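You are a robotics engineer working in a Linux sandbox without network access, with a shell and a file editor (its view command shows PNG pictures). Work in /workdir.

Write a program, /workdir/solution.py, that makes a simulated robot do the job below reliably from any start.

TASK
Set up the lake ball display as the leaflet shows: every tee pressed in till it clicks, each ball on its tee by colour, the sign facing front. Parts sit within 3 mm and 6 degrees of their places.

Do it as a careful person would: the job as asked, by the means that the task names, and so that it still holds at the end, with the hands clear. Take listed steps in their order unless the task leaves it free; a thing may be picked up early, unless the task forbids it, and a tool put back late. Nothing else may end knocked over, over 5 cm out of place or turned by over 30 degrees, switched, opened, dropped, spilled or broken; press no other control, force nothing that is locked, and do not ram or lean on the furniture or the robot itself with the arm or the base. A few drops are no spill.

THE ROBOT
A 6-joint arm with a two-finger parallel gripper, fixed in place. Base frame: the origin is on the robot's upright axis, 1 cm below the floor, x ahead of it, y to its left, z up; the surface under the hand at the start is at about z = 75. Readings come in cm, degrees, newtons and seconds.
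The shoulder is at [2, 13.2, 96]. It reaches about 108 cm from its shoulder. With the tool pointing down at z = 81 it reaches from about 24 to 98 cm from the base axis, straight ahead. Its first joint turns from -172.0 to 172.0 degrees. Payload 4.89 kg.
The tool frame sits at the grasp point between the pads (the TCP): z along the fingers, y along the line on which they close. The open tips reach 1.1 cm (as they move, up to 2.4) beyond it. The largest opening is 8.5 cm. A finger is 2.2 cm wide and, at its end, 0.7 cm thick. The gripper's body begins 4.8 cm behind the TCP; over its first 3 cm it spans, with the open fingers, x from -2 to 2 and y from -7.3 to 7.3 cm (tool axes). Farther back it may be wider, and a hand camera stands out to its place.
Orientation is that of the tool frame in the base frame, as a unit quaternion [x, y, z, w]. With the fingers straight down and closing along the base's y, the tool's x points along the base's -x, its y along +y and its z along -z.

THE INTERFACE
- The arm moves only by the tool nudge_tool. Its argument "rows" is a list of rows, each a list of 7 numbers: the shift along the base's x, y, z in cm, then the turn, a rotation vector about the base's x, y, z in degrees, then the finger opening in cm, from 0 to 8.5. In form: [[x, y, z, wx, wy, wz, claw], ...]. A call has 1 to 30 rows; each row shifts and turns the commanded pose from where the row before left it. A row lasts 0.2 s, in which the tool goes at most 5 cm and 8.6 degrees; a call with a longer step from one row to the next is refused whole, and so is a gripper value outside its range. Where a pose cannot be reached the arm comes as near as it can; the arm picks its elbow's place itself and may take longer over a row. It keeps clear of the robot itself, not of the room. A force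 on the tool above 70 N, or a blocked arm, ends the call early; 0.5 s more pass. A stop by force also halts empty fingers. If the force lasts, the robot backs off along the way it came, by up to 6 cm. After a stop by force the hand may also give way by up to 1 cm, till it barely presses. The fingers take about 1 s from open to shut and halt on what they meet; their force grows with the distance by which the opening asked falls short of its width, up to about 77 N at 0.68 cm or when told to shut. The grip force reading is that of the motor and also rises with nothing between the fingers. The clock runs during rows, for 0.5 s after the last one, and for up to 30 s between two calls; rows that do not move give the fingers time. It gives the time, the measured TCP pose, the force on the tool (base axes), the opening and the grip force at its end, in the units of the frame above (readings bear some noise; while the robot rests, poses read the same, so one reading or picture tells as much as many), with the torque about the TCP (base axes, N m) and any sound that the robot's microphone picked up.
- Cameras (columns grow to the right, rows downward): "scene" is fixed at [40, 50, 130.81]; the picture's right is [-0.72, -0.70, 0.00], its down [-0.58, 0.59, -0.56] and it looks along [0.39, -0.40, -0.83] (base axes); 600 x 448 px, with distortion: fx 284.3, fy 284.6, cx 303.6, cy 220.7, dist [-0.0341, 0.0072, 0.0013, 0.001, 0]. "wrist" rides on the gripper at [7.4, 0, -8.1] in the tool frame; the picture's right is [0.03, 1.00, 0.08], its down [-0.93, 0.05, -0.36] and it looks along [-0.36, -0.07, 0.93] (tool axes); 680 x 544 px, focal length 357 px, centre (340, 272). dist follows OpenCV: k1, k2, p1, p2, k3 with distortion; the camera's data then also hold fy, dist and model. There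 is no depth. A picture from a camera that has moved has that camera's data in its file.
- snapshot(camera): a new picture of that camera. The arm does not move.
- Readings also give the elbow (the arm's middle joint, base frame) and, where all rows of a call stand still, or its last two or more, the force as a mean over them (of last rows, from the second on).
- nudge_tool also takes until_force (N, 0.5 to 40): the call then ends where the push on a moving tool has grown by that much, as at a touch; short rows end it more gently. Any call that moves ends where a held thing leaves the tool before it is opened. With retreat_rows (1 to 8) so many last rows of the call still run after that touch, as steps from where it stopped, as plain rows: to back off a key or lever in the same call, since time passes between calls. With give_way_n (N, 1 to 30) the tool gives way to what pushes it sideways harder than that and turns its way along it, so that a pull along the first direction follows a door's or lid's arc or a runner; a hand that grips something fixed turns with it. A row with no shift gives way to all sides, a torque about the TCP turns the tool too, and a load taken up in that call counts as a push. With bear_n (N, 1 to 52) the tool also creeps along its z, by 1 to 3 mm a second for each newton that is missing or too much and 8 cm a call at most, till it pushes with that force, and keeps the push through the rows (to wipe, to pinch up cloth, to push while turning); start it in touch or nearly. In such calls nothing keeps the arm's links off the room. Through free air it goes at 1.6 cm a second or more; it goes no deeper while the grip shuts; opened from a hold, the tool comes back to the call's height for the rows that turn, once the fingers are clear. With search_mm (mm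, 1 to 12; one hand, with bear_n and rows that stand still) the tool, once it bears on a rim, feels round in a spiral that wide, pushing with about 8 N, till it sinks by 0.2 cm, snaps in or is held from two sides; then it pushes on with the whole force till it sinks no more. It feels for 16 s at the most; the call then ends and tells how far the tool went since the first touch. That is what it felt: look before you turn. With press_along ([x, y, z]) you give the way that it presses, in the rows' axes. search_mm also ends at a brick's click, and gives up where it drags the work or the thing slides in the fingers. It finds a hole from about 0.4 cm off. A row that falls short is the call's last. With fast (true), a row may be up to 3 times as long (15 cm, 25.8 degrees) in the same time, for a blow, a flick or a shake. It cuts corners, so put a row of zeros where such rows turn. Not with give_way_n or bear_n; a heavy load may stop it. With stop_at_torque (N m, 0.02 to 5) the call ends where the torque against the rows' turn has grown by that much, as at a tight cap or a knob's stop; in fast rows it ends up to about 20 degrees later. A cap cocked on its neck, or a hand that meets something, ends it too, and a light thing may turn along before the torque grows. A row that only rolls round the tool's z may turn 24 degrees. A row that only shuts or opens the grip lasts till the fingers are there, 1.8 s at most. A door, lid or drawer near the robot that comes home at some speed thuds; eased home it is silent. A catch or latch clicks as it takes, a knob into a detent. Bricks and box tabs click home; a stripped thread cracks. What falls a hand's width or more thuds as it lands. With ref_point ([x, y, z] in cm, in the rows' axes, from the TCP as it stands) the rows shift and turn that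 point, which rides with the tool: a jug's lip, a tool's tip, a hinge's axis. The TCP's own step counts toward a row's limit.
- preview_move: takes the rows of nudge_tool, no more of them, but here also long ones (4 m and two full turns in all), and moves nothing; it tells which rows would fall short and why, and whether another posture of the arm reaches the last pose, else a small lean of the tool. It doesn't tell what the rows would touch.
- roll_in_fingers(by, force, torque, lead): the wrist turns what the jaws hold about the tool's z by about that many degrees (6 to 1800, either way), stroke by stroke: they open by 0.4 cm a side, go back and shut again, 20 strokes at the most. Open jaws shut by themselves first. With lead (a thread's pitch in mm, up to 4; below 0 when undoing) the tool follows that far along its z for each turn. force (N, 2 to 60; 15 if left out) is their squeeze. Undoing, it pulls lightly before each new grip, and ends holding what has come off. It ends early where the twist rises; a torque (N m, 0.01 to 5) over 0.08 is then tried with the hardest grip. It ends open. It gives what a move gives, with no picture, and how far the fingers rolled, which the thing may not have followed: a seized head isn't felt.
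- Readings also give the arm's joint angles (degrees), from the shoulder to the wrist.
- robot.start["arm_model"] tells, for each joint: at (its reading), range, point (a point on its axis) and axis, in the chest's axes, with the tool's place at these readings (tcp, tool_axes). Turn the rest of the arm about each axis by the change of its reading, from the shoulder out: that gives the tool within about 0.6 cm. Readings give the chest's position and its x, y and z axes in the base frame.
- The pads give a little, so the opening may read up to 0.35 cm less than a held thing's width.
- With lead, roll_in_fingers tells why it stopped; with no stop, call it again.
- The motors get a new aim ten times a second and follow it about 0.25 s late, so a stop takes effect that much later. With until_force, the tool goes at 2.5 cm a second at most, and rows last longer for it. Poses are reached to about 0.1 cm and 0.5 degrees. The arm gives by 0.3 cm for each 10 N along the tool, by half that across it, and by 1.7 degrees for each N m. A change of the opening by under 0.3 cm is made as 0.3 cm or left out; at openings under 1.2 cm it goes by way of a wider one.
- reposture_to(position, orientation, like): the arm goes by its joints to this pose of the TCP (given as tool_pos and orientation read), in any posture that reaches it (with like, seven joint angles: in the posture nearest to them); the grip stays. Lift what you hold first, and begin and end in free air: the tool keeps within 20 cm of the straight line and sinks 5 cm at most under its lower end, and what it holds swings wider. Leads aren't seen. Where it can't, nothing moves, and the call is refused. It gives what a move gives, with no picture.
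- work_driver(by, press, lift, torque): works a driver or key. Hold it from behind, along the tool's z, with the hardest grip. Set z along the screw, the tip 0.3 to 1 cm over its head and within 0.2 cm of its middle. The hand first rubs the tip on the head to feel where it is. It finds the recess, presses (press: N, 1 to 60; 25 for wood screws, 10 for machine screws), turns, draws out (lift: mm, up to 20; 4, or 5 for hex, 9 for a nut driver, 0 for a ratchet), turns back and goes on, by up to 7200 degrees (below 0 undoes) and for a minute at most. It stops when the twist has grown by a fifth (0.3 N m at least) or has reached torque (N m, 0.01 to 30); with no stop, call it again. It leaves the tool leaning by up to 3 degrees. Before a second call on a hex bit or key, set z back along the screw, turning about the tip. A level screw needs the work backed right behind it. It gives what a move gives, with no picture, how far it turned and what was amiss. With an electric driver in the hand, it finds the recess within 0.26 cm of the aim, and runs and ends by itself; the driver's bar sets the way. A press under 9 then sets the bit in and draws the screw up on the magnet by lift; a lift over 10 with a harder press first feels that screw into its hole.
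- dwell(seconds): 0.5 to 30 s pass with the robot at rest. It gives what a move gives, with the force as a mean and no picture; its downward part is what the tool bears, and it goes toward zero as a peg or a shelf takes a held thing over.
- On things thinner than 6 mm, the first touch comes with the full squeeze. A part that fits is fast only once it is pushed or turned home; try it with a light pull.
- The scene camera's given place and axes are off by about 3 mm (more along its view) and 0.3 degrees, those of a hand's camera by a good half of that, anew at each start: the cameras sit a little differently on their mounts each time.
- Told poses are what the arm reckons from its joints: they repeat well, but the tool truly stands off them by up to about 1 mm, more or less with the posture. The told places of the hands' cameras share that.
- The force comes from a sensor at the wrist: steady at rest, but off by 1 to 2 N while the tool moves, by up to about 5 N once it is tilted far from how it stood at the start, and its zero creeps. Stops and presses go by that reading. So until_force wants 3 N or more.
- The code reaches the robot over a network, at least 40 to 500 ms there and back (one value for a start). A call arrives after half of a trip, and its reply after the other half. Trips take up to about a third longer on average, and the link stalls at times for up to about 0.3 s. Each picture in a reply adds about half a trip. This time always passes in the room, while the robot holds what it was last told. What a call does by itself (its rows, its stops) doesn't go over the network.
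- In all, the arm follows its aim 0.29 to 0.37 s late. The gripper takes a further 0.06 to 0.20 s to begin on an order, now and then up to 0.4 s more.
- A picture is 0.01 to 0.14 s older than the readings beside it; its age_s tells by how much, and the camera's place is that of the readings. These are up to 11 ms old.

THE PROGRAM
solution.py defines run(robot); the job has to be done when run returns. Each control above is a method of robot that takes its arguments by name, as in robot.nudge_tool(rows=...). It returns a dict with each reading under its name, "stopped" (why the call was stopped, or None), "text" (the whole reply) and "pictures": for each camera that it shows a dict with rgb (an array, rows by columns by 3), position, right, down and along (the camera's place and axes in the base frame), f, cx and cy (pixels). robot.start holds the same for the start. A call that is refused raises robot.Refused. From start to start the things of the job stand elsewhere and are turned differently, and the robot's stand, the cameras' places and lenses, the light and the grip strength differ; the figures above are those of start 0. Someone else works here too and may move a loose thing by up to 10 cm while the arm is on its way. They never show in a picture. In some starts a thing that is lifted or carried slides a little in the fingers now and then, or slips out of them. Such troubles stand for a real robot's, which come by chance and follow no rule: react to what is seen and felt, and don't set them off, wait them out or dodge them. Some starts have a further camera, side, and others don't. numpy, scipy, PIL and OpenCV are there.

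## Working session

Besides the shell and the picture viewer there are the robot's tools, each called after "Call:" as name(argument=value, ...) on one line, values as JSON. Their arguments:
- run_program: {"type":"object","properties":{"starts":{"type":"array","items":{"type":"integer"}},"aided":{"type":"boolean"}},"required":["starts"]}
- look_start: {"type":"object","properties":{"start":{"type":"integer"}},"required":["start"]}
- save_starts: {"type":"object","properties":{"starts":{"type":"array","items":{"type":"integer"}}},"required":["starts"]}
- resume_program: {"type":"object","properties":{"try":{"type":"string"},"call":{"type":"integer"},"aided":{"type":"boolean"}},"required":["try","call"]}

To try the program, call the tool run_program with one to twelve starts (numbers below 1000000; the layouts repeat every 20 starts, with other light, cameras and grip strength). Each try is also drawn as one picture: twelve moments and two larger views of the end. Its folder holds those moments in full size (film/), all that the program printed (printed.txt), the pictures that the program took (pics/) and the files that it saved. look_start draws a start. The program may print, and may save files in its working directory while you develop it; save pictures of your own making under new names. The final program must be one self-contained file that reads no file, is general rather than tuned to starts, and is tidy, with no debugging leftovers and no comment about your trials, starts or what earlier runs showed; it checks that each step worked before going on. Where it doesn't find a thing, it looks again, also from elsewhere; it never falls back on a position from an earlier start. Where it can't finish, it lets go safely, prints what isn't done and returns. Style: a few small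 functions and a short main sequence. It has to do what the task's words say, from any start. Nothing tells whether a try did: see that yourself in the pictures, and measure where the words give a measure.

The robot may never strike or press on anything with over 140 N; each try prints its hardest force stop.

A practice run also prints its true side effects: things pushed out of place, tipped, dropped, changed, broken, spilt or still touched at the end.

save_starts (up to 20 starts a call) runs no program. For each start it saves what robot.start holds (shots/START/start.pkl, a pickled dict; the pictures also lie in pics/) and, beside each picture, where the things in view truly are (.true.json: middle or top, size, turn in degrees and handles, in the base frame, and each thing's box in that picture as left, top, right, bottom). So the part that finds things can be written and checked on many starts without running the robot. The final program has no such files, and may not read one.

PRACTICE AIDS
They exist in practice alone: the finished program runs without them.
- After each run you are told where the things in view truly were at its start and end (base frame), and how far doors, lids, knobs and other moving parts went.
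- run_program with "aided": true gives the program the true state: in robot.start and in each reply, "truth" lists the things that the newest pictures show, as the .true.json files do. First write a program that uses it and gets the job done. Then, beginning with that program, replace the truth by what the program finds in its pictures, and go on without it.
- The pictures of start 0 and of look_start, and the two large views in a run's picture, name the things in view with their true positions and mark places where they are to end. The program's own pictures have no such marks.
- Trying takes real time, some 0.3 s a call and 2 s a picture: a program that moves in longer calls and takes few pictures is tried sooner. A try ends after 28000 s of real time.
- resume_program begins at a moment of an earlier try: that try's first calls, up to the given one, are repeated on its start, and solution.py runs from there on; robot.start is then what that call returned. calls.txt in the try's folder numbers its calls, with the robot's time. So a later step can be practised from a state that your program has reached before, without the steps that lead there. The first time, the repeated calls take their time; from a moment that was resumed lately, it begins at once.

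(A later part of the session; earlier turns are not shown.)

Call:
run_program(starts=[600,601,605,606,610,611,612,613,614,615,616,617], aided=true)

```text
start 600: the program ran to its end; ended at 811 s after 355 calls; force stops 0; side effects: none; picture: runs/027_start600/film.png
truly, at the start (base frame, cm): display base middle [69.7, 15.9, 76.8], turned -115.0 degrees; long step middle [76.9, -13.7, 76.0], turned -141.0 degrees; tall step middle [64.7, -4.4, 77.1], turned 168.0 degrees; sample ball middle [70.6, 51.1, 77.7], turned -64.0 degrees; sample ball middle [79.4, 48.1, 77.7], turned -39.0 degrees; sample ball middle [76.4, 39.2, 77.7], turned -14.0 degrees; sample ball middle [73.5, 45.2, 77.7], turned 11.0 degrees; sample ball middle [82.4, 42.2, 77.7], turned 36.0 degrees; sample ball middle [76.5, 54.0, 77.7], turned 61.0 degrees; sign post middle [55.6, -20.7, 75.7], turned -126.0 degrees; sign post middle [74.8, -32.7, 75.7], turned -63.0 degrees; price sign middle [47.9, -3.4, 76.5], turned 59.0 degrees; castle tee middle [56.2, 51.5, 77.3], turned -64.0 degrees; castle tee middle [55.9, 47.6, 77.3], turned -95.0 degrees; castle tee middle [55.6, 43.6, 77.3], turned 147.0 degrees; castle tee middle [60.4, 51.2, 77.3], turned 4.0 degrees
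truly, at the end (base frame, cm): display base middle [69.7, 15.9, 76.8], turned -115.0 degrees; long step middle [68.1, 16.7, 78.3], turned -115.0 degrees; tall step middle [73.1, 14.3, 79.4], turned -115.0 degrees; sample ball middle [66.5, 25.8, 81.6], turned -118.0 degrees; sample ball middle [60.0, 12.1, 81.6], turned -18.0 degrees; sample ball middle [63.3, 18.9, 81.6], turned -8.0 degrees; sample ball middle [69.8, 20.1, 83.7], turned 0.0 degrees; sample ball middle [66.5, 13.2, 83.7], turned 22.0 degrees; sample ball middle [73.1, 14.3, 85.8], turned 36.0 degrees; sign post middle [73.7, 5.1, 83.0], turned 65.0 degrees; sign post middle [80.5, 19.7, 83.0], turned 65.0 degrees; price sign middle [77.2, 12.4, 90.7], turned -115.0 degrees; castle tee middle [66.5, 13.2, 79.8], turned -30.0 degrees; castle tee middle [66.5, 25.8, 77.7], turned -121.0 degrees; castle tee middle [73.1, 14.3, 81.9], turned 122.0 degrees; castle tee middle [60.0, 12.1, 77.7], turned -22.0 degrees
The display is set up.

start 601: the program ran to its end; ended at 1024 s after 395 calls; force stops 0; side effects: none; picture: runs/027_start601/film.png
truly, at the start (base frame, cm): display base middle [47.5, 12.1, 75.8], turned -4.0 degrees; long step middle [59.6, -14.7, 75.0], turned -139.0 degrees; tall step middle [28.8, -11.6, 76.0], turned -127.0 degrees; sample ball middle [55.0, 47.2, 76.7], turned -101.0 degrees; sample ball middle [60.2, 39.5, 76.7], turned -76.0 degrees; sample ball middle [52.6, 34.2, 76.7], turned -51.0 degrees; sample ball middle [53.8, 40.7, 76.7], turned -26.0 degrees; sample ball middle [59.0, 33.0, 76.7], turned -1.0 degrees; sample ball middle [61.5, 45.9, 76.7], turned 24.0 degrees; sign post middle [51.6, -27.4, 74.7], turned -76.0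 degrees; sign post middle [48.5, -34.2, 74.7], turned -83.0 degrees; price sign middle [41.2, -13.1, 75.3], turned -73.0 degrees; castle tee middle [39.2, 44.3, 76.3], turned -135.0 degrees; castle tee middle [36.3, 41.4, 76.3], turned 140.0 degrees; castle tee middle [33.4, 38.5, 76.3], turned -135.0 degrees; castle tee middle [42.2, 41.2, 76.3], turned 115.0 degrees
truly, at the end (base frame, cm): display base middle [47.5, 12.1, 75.8], turned -4.0 degrees; long step middle [47.3, 10.4, 77.3], turned 176.0 degrees; tall step middle [47.7, 16.1, 78.4], turned -4.0 degrees; sample ball middle [55.0, 47.2, 76.7], turned -101.0 degrees; sample ball middle [60.2, 39.5, 76.7], turned -76.0 degrees; sample ball middle [52.6, 34.2, 76.7], turned -51.0 degrees; sample ball middle [53.8, 40.7, 76.7], turned -26.0 degrees; sample ball middle [59.0, 33.0, 76.7], turned -1.0 degrees; sample ball middle [61.5, 45.9, 76.7], turned 24.0 degrees; sign post middle [39.8, 21.1, 82.1], turned -4.0 degrees; sign post middle [49.9, -38.2, 74.7], turned -153.0 degrees; price sign middle [41.2, -13.1, 75.3], turned -73.0 degrees; castle tee middle [39.2, 5.4, 76.7], turned -169.0 degrees; castle tee middle [54.8, 4.3, 76.7], turned 92.0 degrees; castle tee middle [51.2, 10.1, 78.8], turned -123.0 degrees; castle tee middle [47.0, 4.8, 76.7], turned 64.0 degrees
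Not done: post 2 is not in place; sign 1 is not in place; ball 1 is not in place; ball 2 is not in place; ball 3 is not in place; ball 4 is not in place; ball 5 is not in place; ball 6 is not in place; stopped because there is no room to grip it

start 605: the program ran to its end; ended at 854 s after 381 calls; force stops 0; side effects: none; picture: runs/027_start605/film.png
truly, at the start (base frame, cm): display base middle [53.1, 18.5, 76.3], turned -73.0 degrees; long step middle [56.2, -11.1, 75.5], turned -160.0 degrees; tall step middle [33.9, 17.2, 76.6], turned 138.0 degrees; sample ball middle [47.1, 55.5, 77.2], turned -92.0 degrees; sample ball middle [53.4, 48.6, 77.2], turned -67.0 degrees; sample ball middle [46.6, 42.3, 77.2], turned -42.0 degrees; sample ball middle [46.8, 48.9, 77.2], turned -17.0 degrees; sample ball middle [53.2, 42.0, 77.2], turned 8.0 degrees; sample ball middle [53.7, 55.2, 77.2], turned 33.0 degrees; sign post middle [58.3, -22.7, 75.2], turned -79.0 degrees; sign post middle [42.8, -27.6, 75.2], turned -84.0 degrees; price sign middle [36.4, -4.7, 75.9], turned 81.0 degrees; castle tee middle [32.7, 50.7, 76.8], turned 151.0 degrees; castle tee middle [30.6, 47.4, 76.8], turned 162.0 degrees; castle tee middle [28.4, 44.1, 76.8], turned -123.0 degrees; castle tee middle [36.2, 48.5, 76.8], turned 20.0 degrees
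truly, at the end (base frame, cm): display base middle [53.2, 18.5, 76.3], turned -73.0 degrees; long step middle [51.6, 18.1, 77.8], turned -73.0 degrees; tall step middle [56.8, 19.6, 78.8], turned 107.0 degrees; sample ball middle [48.6, 9.3, 81.1], turned -119.0 degrees; sample ball middle [46.4, 16.5, 81.1], turned -80.0 degrees; sample ball middle [44.2, 23.7, 81.1], turned -96.0 degrees; sample ball middle [52.7, 14.5, 83.2], turned -31.0 degrees; sample ball middle [50.5, 21.7, 83.2], turned -36.0 degrees; sample ball middle [56.8, 19.6, 85.2], turned -78.0 degrees; sign post middle [58.6, 28.5, 82.5], turned 107.0 degrees; sign post middle [63.3, 13.2, 82.5], turned 107.0 degrees; price sign middle [61.0, 20.9, 90.1], turned -73.0 degrees; castle tee middle [44.2, 23.7, 77.2], turned 167.0 degrees; castle tee middle [56.8, 19.6, 81.3], turned 85.0 degrees; castle tee middle [52.7, 14.5, 79.3], turned 149.0 degrees; castle tee middle [46.4, 16.5, 77.2], turned 118.0 degrees
The display is set up.

start 606: the program ran to its end; ended at 763 s after 335 calls; force stops 0; side effects: none; picture: runs/027_start606/film.png
truly, at the start (base frame, cm): display base middle [54.1, 22.8, 76.3], turned -81.0 degrees; long step middle [63.0, -1.6, 75.4], turned -83.0 degrees; tall step middle [70.6, 8.0, 76.5], turned -99.0 degrees; sample ball middle [60.8, 56.3, 77.2], turned -88.0 degrees; sample ball middle [67.6, 49.9, 77.2], turned -63.0 degrees; sample ball middle [61.2, 43.1, 77.2], turned -38.0 degrees; sample ball middle [61.0, 49.7, 77.2], turned -13.0 degrees; sample ball middle [67.8, 43.3, 77.2], turned 12.0 degrees; sample ball middle [67.4, 56.5, 77.2], turned 37.0 degrees; sign post middle [63.3, -17.0, 75.1], turned -91.0 degrees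; sign post middle [74.8, -25.0, 75.1], turned -56.0 degrees; price sign middle [48.5, -4.8, 75.8], turned 56.0 degrees; castle tee middle [46.7, 54.0, 76.8], turned 115.0 degrees; castle tee middle [45.8, 49.9, 76.8], turned 47.0 degrees; castle tee middle [44.8, 45.8, 76.8], turned -103.0 degrees; castle tee middle [51.0, 53.0, 76.8], turned 84.0 degrees
truly, at the end (base frame, cm): display base middle [54.1, 22.8, 76.3], turned -81.0 degrees; long step middle [52.3, 22.5, 77.8], turned -81.0 degrees; tall step middle [58.1, 23.4, 78.9], turned -81.0 degrees; sample ball middle [45.5, 29.5, 81.3], turned -50.0 degrees; sample ball middle [48.0, 13.7, 81.3], turned -72.0 degrees; sample ball middle [46.7, 21.6, 81.3], turned -4.0 degrees; sample ball middle [53.0, 18.5, 83.5], turned -80.0 degrees; sample ball middle [51.7, 26.4, 83.5], turned 23.0 degrees; sample ball middle [58.1, 23.4, 85.7], turned -74.0 degrees; sign post middle [64.0, 15.7, 82.8], turned 99.0 degrees; sign post middle [61.3, 32.5, 82.8], turned 99.0 degrees; price sign middle [62.6, 24.2, 90.8], turned -81.0 degrees; castle tee middle [58.1, 23.4, 81.6], turned 79.0 degrees; castle tee middle [46.7, 21.6, 77.2], turned 11.0 degrees; castle tee middle [48.0, 13.7, 77.2], turned -139.0 degrees; castle tee middle [51.7, 26.4, 79.4], turned 46.0 degrees
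The display is set up.

start 610: the program ran to its end; ended at 751 s after 353 calls; force stops 0; side effects: none; picture: runs/027_start610/film.png
truly, at the start (base frame, cm): display base middle [52.6, 14.9, 76.9], turned -109.0 degrees; long step middle [53.7, -11.3, 76.0], turned -84.0 degrees; tall step middle [28.7, 13.0, 77.1], turned 106.0 degrees; sample ball middle [45.5, 49.7, 77.7], turned -90.0 degrees; sample ball middle [52.1, 43.3, 77.7], turned -65.0 degrees; sample ball middle [45.6, 36.8, 77.7], turned -39.0 degrees; sample ball middle [45.6, 43.3, 77.7], turned -15.0 degrees; sample ball middle [52.1, 36.9, 77.7], turned 11.0 degrees; sample ball middle [52.0, 49.8, 77.7], turned 35.0 degrees; sign post middle [62.0, -22.6, 75.8], turned -87.0 degrees; sign post middle [62.5, -28.1, 75.8], turned -84.0 degrees; price sign middle [35.7, -13.2, 76.4], turned -82.0 degrees; castle tee middle [28.0, 45.5, 77.3], turned 18.0 degrees; castle tee middle [26.5, 41.8, 77.3], turned -165.0 degrees; castle tee middle [25.1, 38.0, 77.3], turned 148.0 degrees; castle tee middle [34.0, 40.0, 75.6], turned 126.0 degrees
truly, at the end (base frame, cm): display base middle [52.6, 14.9, 76.9], turned -109.0 degrees; long step middle [51.0, 15.5, 78.3], turned -109.0 degrees; tall step middle [56.2, 13.7, 79.4], turned 71.0 degrees; sample ball middle [45.8, 17.2, 81.7], turned -109.0 degrees; sample ball middle [43.4, 10.0, 81.6], turned -88.0 degrees; sample ball middle [48.3, 24.5, 81.7], turned -116.0 degrees; sample ball middle [49.8, 11.9, 83.7], turned -49.0 degrees; sample ball middle [52.2, 19.1, 83.7], turned -68.0 degrees; sample ball middle [56.2, 13.7, 85.8], turned -13.0 degrees; sign post middle [57.7, 4.7, 83.0], turned 71.0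 degrees; sign post middle [62.9, 20.0, 83.0], turned 71.0 degrees; price sign middle [60.3, 12.3, 90.7], turned -109.0 degrees; leaflet middle [78.9, 13.0, 88.3], turned -90.0 degrees; sign rest middle [36.1, -13.2, 75.6], turned -62.0 degrees; ball board middle [48.8, 43.3, 75.6], turned -90.0 degrees
The display is set up.

start 611: the program ran to its end; ended at 710 s after 343 calls; force stops 0; side effects: none; picture: runs/027_start611/film.png
truly, at the start (base frame, cm): display base middle [63.6, 8.7, 76.3], turned -144.0 degrees; long step middle [72.9, -18.9, 75.5], turned -88.0 degrees; tall step middle [62.9, -22.7, 76.6], turned 101.0 degrees; sample ball middle [68.0, 42.5, 77.3], turned -75.0 degrees; sample ball middle [76.1, 37.9, 77.3], turned -50.0 degrees; sample ball middle [71.4, 29.8, 77.3], turned -25.0 degrees; sample ball middle [69.7, 36.1, 77.3], turned 0.0 degrees; sample ball middle [77.8, 31.5, 77.3], turned 25.0 degrees; sample ball middle [74.3, 44.2, 77.3], turned 50.0 degrees; sign post middle [73.3, -35.8, 75.2], turned -110.0 degrees; sign post middle [67.1, -42.2, 75.2], turned -116.0 degrees; price sign middle [52.2, -21.6, 75.9], turned -106.0 degrees; castle tee middle [54.4, 35.4, 76.8], turned 164.0 degrees; castle tee middle [48.6, 38.3, 75.0], turned 178.0 degrees; castle tee middle [54.4, 27.2, 76.8], turned -91.0 degrees; castle tee middle [58.7, 35.3, 76.8], turned -97.0 degrees
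truly, at the end (base frame, cm): display base middle [63.6, 8.7, 76.3], turned -144.0 degrees; long step middle [62.5, 10.2, 77.9], turned -144.0 degrees; tall step middle [65.8, 5.5, 78.9], turned -145.0 degrees; sample ball middle [52.9, 10.1, 81.3], turned -83.0 degrees; sample ball middle [59.3, 14.7, 81.3], turned -59.0 degrees; sample ball middle [65.7, 19.2, 81.3], turned -79.0 degrees; sample ball middle [65.7, 12.4, 83.4], turned -39.0 degrees; sample ball middle [59.3, 7.9, 83.4], turned 15.0 degrees; sample ball middle [65.8, 5.5, 85.6], turned 28.0 degrees; sign post middle [75.2, 6.7, 82.7], turned 36.0 degrees; sign post middle [61.6, -3.0, 82.7], turned -145.0 degrees; price sign middle [68.4, 1.9, 90.6], turned -145.0 degrees; castle tee middle [65.8, 5.5, 81.5], turned 139.0 degrees; castle tee middle [59.3, 14.7, 77.2], turned -115.0 degrees; castle tee middle [59.3, 7.9, 79.4], turned -108.0 degrees; castle tee middle [65.7, 12.4, 79.4], turned 13.0 degrees
The display is set up.

start 612: the program ran to its end; ended at 692 s after 337 calls; force stops 0; side effects: none; picture: runs/027_start612/film.png
truly, at the start (base frame, cm): display base middle [54.5, -2.2, 76.5], turned -74.0 degrees; long step middle [73.8, 6.2, 75.7], turned 99.0 degrees; tall step middle [36.8, -7.0, 76.7], turned 48.0 degrees; sample ball middle [60.0, 31.1, 77.3], turned -90.0 degrees; sample ball middle [65.8, 24.1, 77.3], turned -70.0 degrees; sample ball middle [58.8, 18.2, 77.3], turned -51.0 degrees; sample ball middle [59.4, 24.7, 77.3], turned -21.0 degrees; sample ball middle [65.2, 17.6, 77.3], turned 4.0 degrees; sample ball middle [66.4, 30.5, 77.3], turned 30.0 degrees; sign post middle [67.7, -28.3, 75.4], turned -129.0 degrees; sign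 post middle [39.8, -42.3, 75.4], turned -128.0 degrees; price sign middle [37.6, -25.1, 76.1], turned -15.0 degrees; castle tee middle [40.0, 32.8, 76.9], turned 20.0 degrees; castle tee middle [38.2, 29.4, 76.9], turned 26.0 degrees; castle tee middle [36.4, 25.9, 76.9], turned 53.0 degrees; castle tee middle [43.6, 31.0, 76.9], turned 175.0 degrees
truly, at the end (base frame, cm): display base middle [54.5, -2.2, 76.5], turned -73.0 degrees; long step middle [52.9, -2.7, 77.9], turned 106.0 degrees; tall step middle [58.0, -1.2, 78.9], turned 107.0 degrees; sample ball middle [50.0, -11.3, 81.1], turned -125.0 degrees; sample ball middle [47.9, -4.2, 81.1], turned -84.0 degrees; sample ball middle [45.8, 2.9, 81.1], turned -94.0 degrees; sample ball middle [54.0, -6.3, 83.1], turned -35.0 degrees; sample ball middle [51.9, 0.8, 83.1], turned 21.0 degrees; sample ball middle [58.0, -1.2, 85.2], turned 1.0 degrees; sign post middle [59.9, 7.5, 82.5], turned -73.0 degrees; sign post middle [64.4, -7.5, 82.5], turned 107.0 degrees; price sign middle [62.2, 0.0, 89.9], turned -73.0 degrees; castle tee middle [45.8, 2.9, 77.3], turned -21.0 degrees; castle tee middle [58.0, -1.2, 81.4], turned -20.0 degrees; castle tee middle [47.9, -4.2, 77.3], turned -68.0 degrees; ball board middle [62.7, 24.3, 75.2], turned -95.0 degrees
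The display is set up.

start 613: the program ran to its end; ended at 643 s after 335 calls; force stops 0; side effects: none; picture: runs/027_start613/film.png
truly, at the start (base frame, cm): display base middle [61.3, 19.8, 75.1], turned 176.0 degrees; long step middle [76.3, -30.0, 74.2], turned 156.0 degrees; tall step middle [67.0, -4.0, 75.3], turned 109.0 degrees; sample ball middle [61.4, 56.2, 76.0], turned -94.0 degrees; sample ball middle [67.6, 49.5, 76.0], turned -68.0 degrees; sample ball middle [60.8, 43.3, 76.0], turned -42.0 degrees; sample ball middle [61.1, 49.8, 76.0], turned -18.0 degrees; sample ball middle [67.3, 43.0, 76.0], turned 8.0 degrees; sample ball middle [67.9, 55.9, 76.0], turned 32.0 degrees; sign post middle [66.8, -11.2, 74.0], turned -72.0 degrees; sign post middle [74.8, -16.6, 74.0], turned -97.0 degrees; price sign middle [53.6, -9.7, 74.6], turned -70.0 degrees; castle tee middle [44.9, 52.2, 73.8], turned -127.0 degrees; castle tee middle [40.7, 42.5, 75.5], turned -172.0 degrees; castle tee middle [41.0, 38.5, 75.5], turned 96.0 degrees; castle tee middle [44.5, 46.8, 75.5], turned 2.0 degrees
truly, at the end (base frame, cm): display base middle [61.4, 19.8, 75.1], turned 176.0 degrees; long step middle [61.4, 21.5, 76.5], turned 177.0 degrees; tall step middle [61.1, 16.0, 77.6], turned 177.0 degrees; sample ball middle [69.4, 26.4, 79.9], turned -172.0 degrees; sample ball middle [54.2, 27.4, 79.9], turned -71.0 degrees; sample ball middle [61.8, 26.9, 79.9], turned -45.0 degrees; sample ball middle [65.2, 21.3, 81.9], turned -52.0 degrees; sample ball middle [57.6, 21.7, 81.9], turned -9.0 degrees; sample ball middle [61.1, 16.0, 84.0], turned -1.0 degrees; sign post middle [68.9, 11.1, 81.2], turned -3.0 degrees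; sign post middle [52.8, 12.1, 81.2], turned 176.0 degrees; price sign middle [60.8, 11.6, 88.9], turned 177.0 degrees; castle tee middle [54.2, 27.4, 75.9], turned 98.0 degrees; castle tee middle [61.8, 26.9, 75.9], turned 169.0 degrees; castle tee middle [57.6, 21.7, 78.0], turned 77.0 degrees; castle tee middle [61.1, 16.0, 80.1], turned -33.0 degrees
The display is set up.

start 614: the program ran to its end; ended at 722 s after 338 calls; force stops 0; side effects: none; picture: runs/027_start614/film.png
truly, at the start (base frame, cm): display base middle [64.3, 19.0, 75.9], turned -91.0 degrees; long step middle [74.6, -6.7, 75.1], turned -90.0 degrees; tall step middle [46.9, 13.2, 76.1], turned 55.0 degrees; sample ball middle [64.9, 52.5, 76.8], turned -100.0 degrees; sample ball middle [70.2, 44.8, 76.8], turned -76.0 degrees; sample ball middle [62.5, 39.5, 76.8], turned -51.0 degrees; sample ball middle [63.7, 46.0, 76.8], turned -26.0 degrees; sample ball middle [69.0, 38.3, 76.8], turned 0.0 degrees; sample ball middle [71.4, 51.3, 76.8], turned 25.0 degrees; sign post middle [70.7, -20.7, 74.8], turned -86.0 degrees; sign post middle [73.2, -28.0, 74.8], turned -80.0 degrees; price sign middle [50.0, -8.7, 75.5], turned -117.0 degrees; castle tee middle [46.9, 52.4, 76.3], turned -152.0 degrees; castle tee middle [46.3, 48.4, 76.3], turned 110.0 degrees; castle tee middle [45.7, 44.5, 76.3], turned -6.0 degrees; castle tee middle [51.1, 51.8, 76.3], turned -62.0 degrees
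truly, at the end (base frame, cm): display base middle [64.3, 19.0, 75.9], turned -91.0 degrees; long step middle [62.6, 19.0, 77.4], turned -90.0 degrees; tall step middle [68.1, 19.0, 78.4], turned 89.0 degrees; sample ball middle [57.0, 11.4, 80.7], turned -116.0 degrees; sample ball middle [57.1, 19.1, 80.7], turned -76.0 degrees; sample ball middle [57.2, 26.8, 80.7], turned -111.0 degrees; sample ball middle [62.5, 15.2, 82.8], turned -41.0 degrees; sample ball middle [62.6, 22.9, 82.8], turned -30.0 degrees; sample ball middle [68.1, 19.0, 84.9], turned -6.0 degrees; sign post middle [72.6, 27.1, 82.1], turned 89.0 degrees; sign post middle [72.4, 10.8, 82.1], turned 89.0 degrees; price sign middle [72.5, 18.8, 89.8], turned -91.0 degrees; castle tee middle [62.5, 15.2, 78.8], turned 176.0 degrees; castle tee middle [68.1, 19.0, 81.0], turned 80.0 degrees; castle tee middle [57.0, 11.4, 76.7], turned -34.0 degrees; castle tee middle [62.6, 22.9, 78.8], turned -108.0 degrees
The display is set up.

start 615: the program ran to its end; ended at 686 s after 337 calls; force stops 0; side effects: none; picture: runs/027_start615/film.png
truly, at the start (base frame, cm): display base middle [65.3, 21.1, 74.9], turned -71.0 degrees; long step middle [65.9, -9.2, 74.1], turned 155.0 degrees; tall step middle [57.4, 0.6, 75.1], turned 2.0 degrees; sample ball middle [68.5, 56.6, 75.7], turned -112.0 degrees; sample ball middle [72.1, 48.0, 75.7], turned -88.0 degrees; sample ball middle [63.5, 44.6, 75.7], turned -64.0 degrees; sample ball middle [66.0, 50.6, 75.7], turned -38.0 degrees; sample ball middle [69.6, 42.0, 75.7], turned -13.0 degrees; sample ball middle [74.6, 54.0, 75.7], turned 13.0 degrees; sign post middle [57.3, -17.7, 73.8], turned -95.0 degrees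; sign post middle [64.1, -23.1, 73.8], turned -108.0 degrees; price sign middle [41.9, -6.5, 74.6], turned 39.0 degrees; castle tee middle [49.3, 55.4, 75.4], turned 44.0 degrees; castle tee middle [46.6, 52.5, 75.4], turned -132.0 degrees; castle tee middle [44.0, 49.6, 75.4], turned 152.0 degrees; castle tee middle [52.3, 52.6, 75.4], turned 31.0 degrees
truly, at the end (base frame, cm): display base middle [65.3, 21.1, 74.9], turned -71.0 degrees; long step middle [63.7, 20.6, 76.3], turned 109.0 degrees; tall step middle [68.9, 22.4, 77.4], turned 109.0 degrees; sample ball middle [61.2, 11.8, 79.6], turned -151.0 degrees; sample ball middle [56.3, 25.9, 79.6], turned -144.0 degrees; sample ball middle [58.7, 18.8, 79.6], turned -74.0 degrees; sample ball middle [62.5, 24.2, 81.7], turned -65.0 degrees; sample ball middle [65.0, 17.1, 81.7], turned -8.0 degrees; sample ball middle [68.9, 22.4, 83.7], turned -73.0 degrees; sign post middle [75.5, 16.3, 81.0], turned 109.0 degrees; sign post middle [70.3, 31.3, 81.0], turned 109.0 degrees; price sign middle [72.9, 23.9, 88.5], turned -71.0 degrees; castle tee middle [68.9, 22.4, 79.9], turned 19.0 degrees; castle tee middle [65.0, 17.1, 77.8], turned -173.0 degrees; castle tee middle [62.5, 24.2, 77.8], turned 6.0 degrees; castle tee middle [58.7, 18.8, 75.7], turned -21.0 degrees
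The display is set up.

start 616: the program ran to its end; ended at 742 s after 338 calls; force stops 0; side effects: none; picture: runs/027_start616/film.png
truly, at the start (base frame, cm): display base middle [55.7, 3.6, 75.5], turned -87.0 degrees; long step middle [66.9, -25.6, 74.6], turned -21.0 degrees; tall step middle [54.1, -17.3, 75.7], turned -82.0 degrees; sample ball middle [65.5, 41.0, 76.4], turned -89.0 degrees; sample ball middle [72.2, 34.5, 76.4], turned -64.0 degrees; sample ball middle [65.7, 27.8, 76.4], turned -39.0 degrees; sample ball middle [65.6, 34.4, 76.4], turned -14.0 degrees; sample ball middle [72.3, 27.9, 76.4], turned 11.0 degrees; sample ball middle [72.1, 41.1, 76.4], turned 36.0 degrees; sign post middle [58.7, -34.1, 74.3], turned -104.0 degrees; sign post middle [53.7, -44.1, 74.3], turned -130.0 degrees; price sign middle [41.5, -24.2, 75.0], turned -116.0 degrees; castle tee middle [47.4, 37.1, 76.0], turned -88.0 degrees; castle tee middle [49.0, 33.3, 76.0], turned 17.0 degrees; castle tee middle [50.6, 29.4, 76.0], turned 28.0 degrees; castle tee middle [51.4, 38.8, 76.0], turned -117.0 degrees
truly, at the end (base frame, cm): display base middle [55.7, 3.6, 75.5], turned -87.0 degrees; long step middle [53.9, 3.5, 77.0], turned -86.0 degrees; tall step middle [59.7, 3.8, 78.1], turned -86.0 degrees; sample ball middle [48.7, -4.8, 80.5], turned -116.0 degrees; sample ball middle [48.3, 3.1, 80.5], turned -47.0 degrees; sample ball middle [47.8, 11.1, 80.5], turned 9.0 degrees; sample ball middle [54.2, -0.5, 82.7], turned -86.0 degrees; sample ball middle [53.7, 7.5, 82.7], turned 105.0 degrees; sample ball middle [59.7, 3.8, 84.9], turned 129.0 degrees; sign post middle [63.8, 12.5, 81.9], turned 93.0 degrees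; sign post middle [64.8, -4.4, 81.9], turned 93.0 degrees; price sign middle [64.3, 4.1, 90.0], turned -87.0 degrees; castle tee middle [54.2, -0.5, 78.6], turned -144.0 degrees; castle tee middle [47.8, 11.1, 76.4], turned 114.0 degrees; castle tee middle [48.3, 3.1, 76.4], turned 18.0 degrees; castle tee middle [59.7, 3.8, 80.8], turned -159.0 degrees
The display is set up.

start 617: the program ran to its end; ended at 703 s after 330 calls; force stops 0; side effects: none; picture: runs/027_start617/film.png
truly, at the start (base frame, cm): display base middle [52.7, 29.6, 76.7], turned 9.0 degrees; long step middle [49.9, 1.5, 75.9], turned 82.0 degrees; tall step middle [46.8, -23.8, 77.0], turned 77.0 degrees; sample ball middle [38.3, 57.3, 77.6], turned -71.0 degrees; sample ball middle [46.7, 53.2, 77.6], turned -46.0 degrees; sample ball middle [42.7, 44.8, 77.6], turned -21.0 degrees; sample ball middle [40.5, 51.1, 77.6], turned 4.0 degrees; sample ball middle [48.9, 47.0, 77.6], turned 29.0 degrees; sample ball middle [44.6, 59.5, 77.6], turned 54.0 degrees; sign post middle [65.7, 0.7, 75.6], turned -98.0 degrees; sign post middle [69.5, -6.6, 75.6], turned -89.0 degrees; price sign middle [38.7, -2.8, 76.5], turned -76.0 degrees; castle tee middle [25.4, 44.2, 77.2], turned 157.0 degrees; castle tee middle [25.0, 40.3, 77.2], turned 152.0 degrees; castle tee middle [24.6, 36.3, 77.2], turned -95.0 degrees; castle tee middle [29.5, 43.8, 77.2], turned -81.0 degrees
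truly, at the end (base frame, cm): display base middle [52.7, 29.6, 76.7], turned 9.0 degrees; long step middle [52.9, 27.9, 78.2], turned 9.0 degrees; tall step middle [52.0, 33.3, 79.2], turned -171.0 degrees; sample ball middle [53.8, 22.7, 81.5], turned -91.0 degrees; sample ball middle [61.2, 23.9, 81.5], turned -66.0 degrees; sample ball middle [46.4, 21.4, 81.5], turned 5.0 degrees; sample ball middle [49.2, 27.3, 83.5], turned -63.0 degrees; sample ball middle [56.6, 28.5, 83.5], turned 7.0 degrees; sample ball middle [52.0, 33.3, 85.6], turned 5.0 degrees; sign post middle [59.2, 38.9, 82.8], turned -171.0 degrees; sign post middle [43.4, 36.3, 82.8], turned -171.0 degrees; price sign middle [51.3, 37.5, 90.4], turned 9.0 degrees; castle tee middle [56.6, 28.5, 79.6], turned 121.0 degrees; castle tee middle [52.0, 33.3, 81.7], turned 132.0 degrees; castle tee middle [61.2, 23.9, 77.6], turned -132.0 degrees; castle tee middle [49.2, 27.3, 79.6], turned -101.0 degrees
The display is set up.
```

```bash
cd /workdir && ls && ls tries 2>/dev/null | tail -15; python rep.py 027 2>&1 | tail -40
```

```text
build.py
cache_held.py
dev.py
e.py
ed.py
fix0.npy
gb.pkl
geo.py
held.pkl
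inject.py
items.py
kin0.py
lib0.py
meas.py
meas2.py
mkresume.py
mont.py
pics
rep.py
resume.py
runs
shots
solution.py
src
src_old
start0
t.py
th.py
tile.py
tv.py
v
x1.py
x2.py
027_start600 grip 40 lo1 ta1 te1/35 te1/23 te1/35 te1/35 te1/36 te1/38 po1 po1 si1c ba1 ba1 ba1 ba1 ba1 ba1 [355] cpu 53.75
     [207] examined post 0  []
     [207] SETBACK fit ('post', 1) it is not to be seen
027_start601 grip 65 lo1 ta0 ta1 te1/29 te1/12 te1/24 te1/13 te1/12 te1/11 po0 po1 [395] cpu 173.42
     [43] !! stopped in row 6: the held thing left the tool; the commanded pose is now the measured one
     [43] SETBACK fit ('tall step', 0) it slipped out of the fingers
     [43] SETBACK fit ('tall step', 0) there is no free path
     [43] SETBACK fit ('tall step', 0) there is no free path
     [43] SETBACK fit ('tall step', 0) there is no free path
     [70] in hand 0.63 [ 0.32 -0.05  1.11] [ 0.16 -1.23 -0.23] 1.22 ta
     [209] !! heard: thud stopped in row 5: the held thing left the tool; the commanded pose is now the measured one
     [209] SETBACK fit ('post', 0) it slipped out of the fingers
     [248] SETBACK fit ('post', 1) there is no room to grip it
     [269] SETBACK fit ('post', 1) there is no room to grip it
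     [290] SETBACK fit ('post', 1) there is no room to grip it
     [311] SETBACK fit ('post', 1) there is no room to grip it
     [332] SETBACK fit ('post', 1) there is no room to grip it
     [353] SETBACK fit ('post', 1) there is no room to grip it
027_start605 grip 67 lo1 ta5 te1/48 te1/48 te1/47 te1/48 te1/42 te1/50 po1 po0 po1 si1c ba1 ba1 ba1 ba1 ba1 ba1 [381] cpu 52.23
     [233] !! heard: thud stopped in row 9: the held thing left the tool; the commanded pose is now the measured one
     [233] SETBACK fit ('post', 1) it slipped out of the fingers
027_start606 grip 54 lo1 ta1 te1/26 te1/25 te1/39 te1/26 te1/29 te1/38 po1 po1 si1cc ba1 ba1 ba1 ba1 ba1 ba1 [335] cpu 36.51
027_start610 grip 56 lo0 lo1 ta1 te1/27 te1/27 te1/29 te1/27 te1/40 te1/28 po1 po1 si1c ba1 ba1 ba1 ba1 ba1 ba1 [353] cpu 42.35
     [23] SETBACK fit ('long step', 0) it is no longer where it was
     [67] check ('tall step', 0) [(0.53, ([-0.01,0.,0.]))]
     [329] in hand 0.75 [-0.04  0.03 -0.31] [-0.  0. -0.] 0.31 ba
     [343] in hand 0.73 [-0.06  0.01 -0.43] [ 0. -0. -0.] 0.43 ba
027_start611 grip 52 lo1 ta1 te1/47 te1/47 te1/47 te1/47 te1/47 te1/48 po1 po3 si1c ba1 ba1 ba1 ba1 ba1 ba1 [343] cpu 34.54
027_start612 grip 57 lo1 ta1 te1/27 te1/27 te1/29 te1/28 te1/27 te1/27 po1 po1 si1c ba1 ba1 ba1 ba1 ba1 ba1 [337] cpu 46.76
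     [227] !! out of reach, approached as far as the arm can: row 24 (row 24: the arm can't take that pose from this posture; short by 0.4 cm and 7.0 degrees)
     [227] SETBACK fit ('sign', 0) the arm fell short
027_start613 grip 48 lo1 ta1 te1/37 te1/35 te1/38 te1/37 te1/39 te1/38 po1 po3 si1c ba1 ba1 ba1 ba1 ba1 ba1 [335] cpu 55.98
027_start614 grip 48 lo1 ta1 te1/26 te1/26 te1/26 te1/26 te1/25 te1/26 po1 po1 si1c ba1 ba1 ba1 ba1 ba1 ba1 [338] cpu 52.42
     [234] SETBACK fit ('ball', 0) there is no room to grip it
027_start615 grip 45 lo1 ta1 te1/24 te1/26 te1/25 te1/27 te1/11 te1/28 po1 po1 si1c ba1 ba1 ba1 ba1 ba1 ba1 [337] cpu 44.72
     [303] SETBACK fit ('ball', 5) there is no room to grip it
027_start616 grip 57 lo1 ta1 te1/45 te1/47 te1/48 te1/49 te1/49 te1/40 po1 po1 si1c ba1 ba1 ba1 ba1 ba1 ba1 [338] cpu 36.94
027_start617 grip 31 lo1 ta1 te1/49 te1/38 te1/38 te1/47 te1/48 te1/38 po1 po1 si1c ba1 ba1 ba1 ba1 ba1 ba1 [330] cpu 34.82
```

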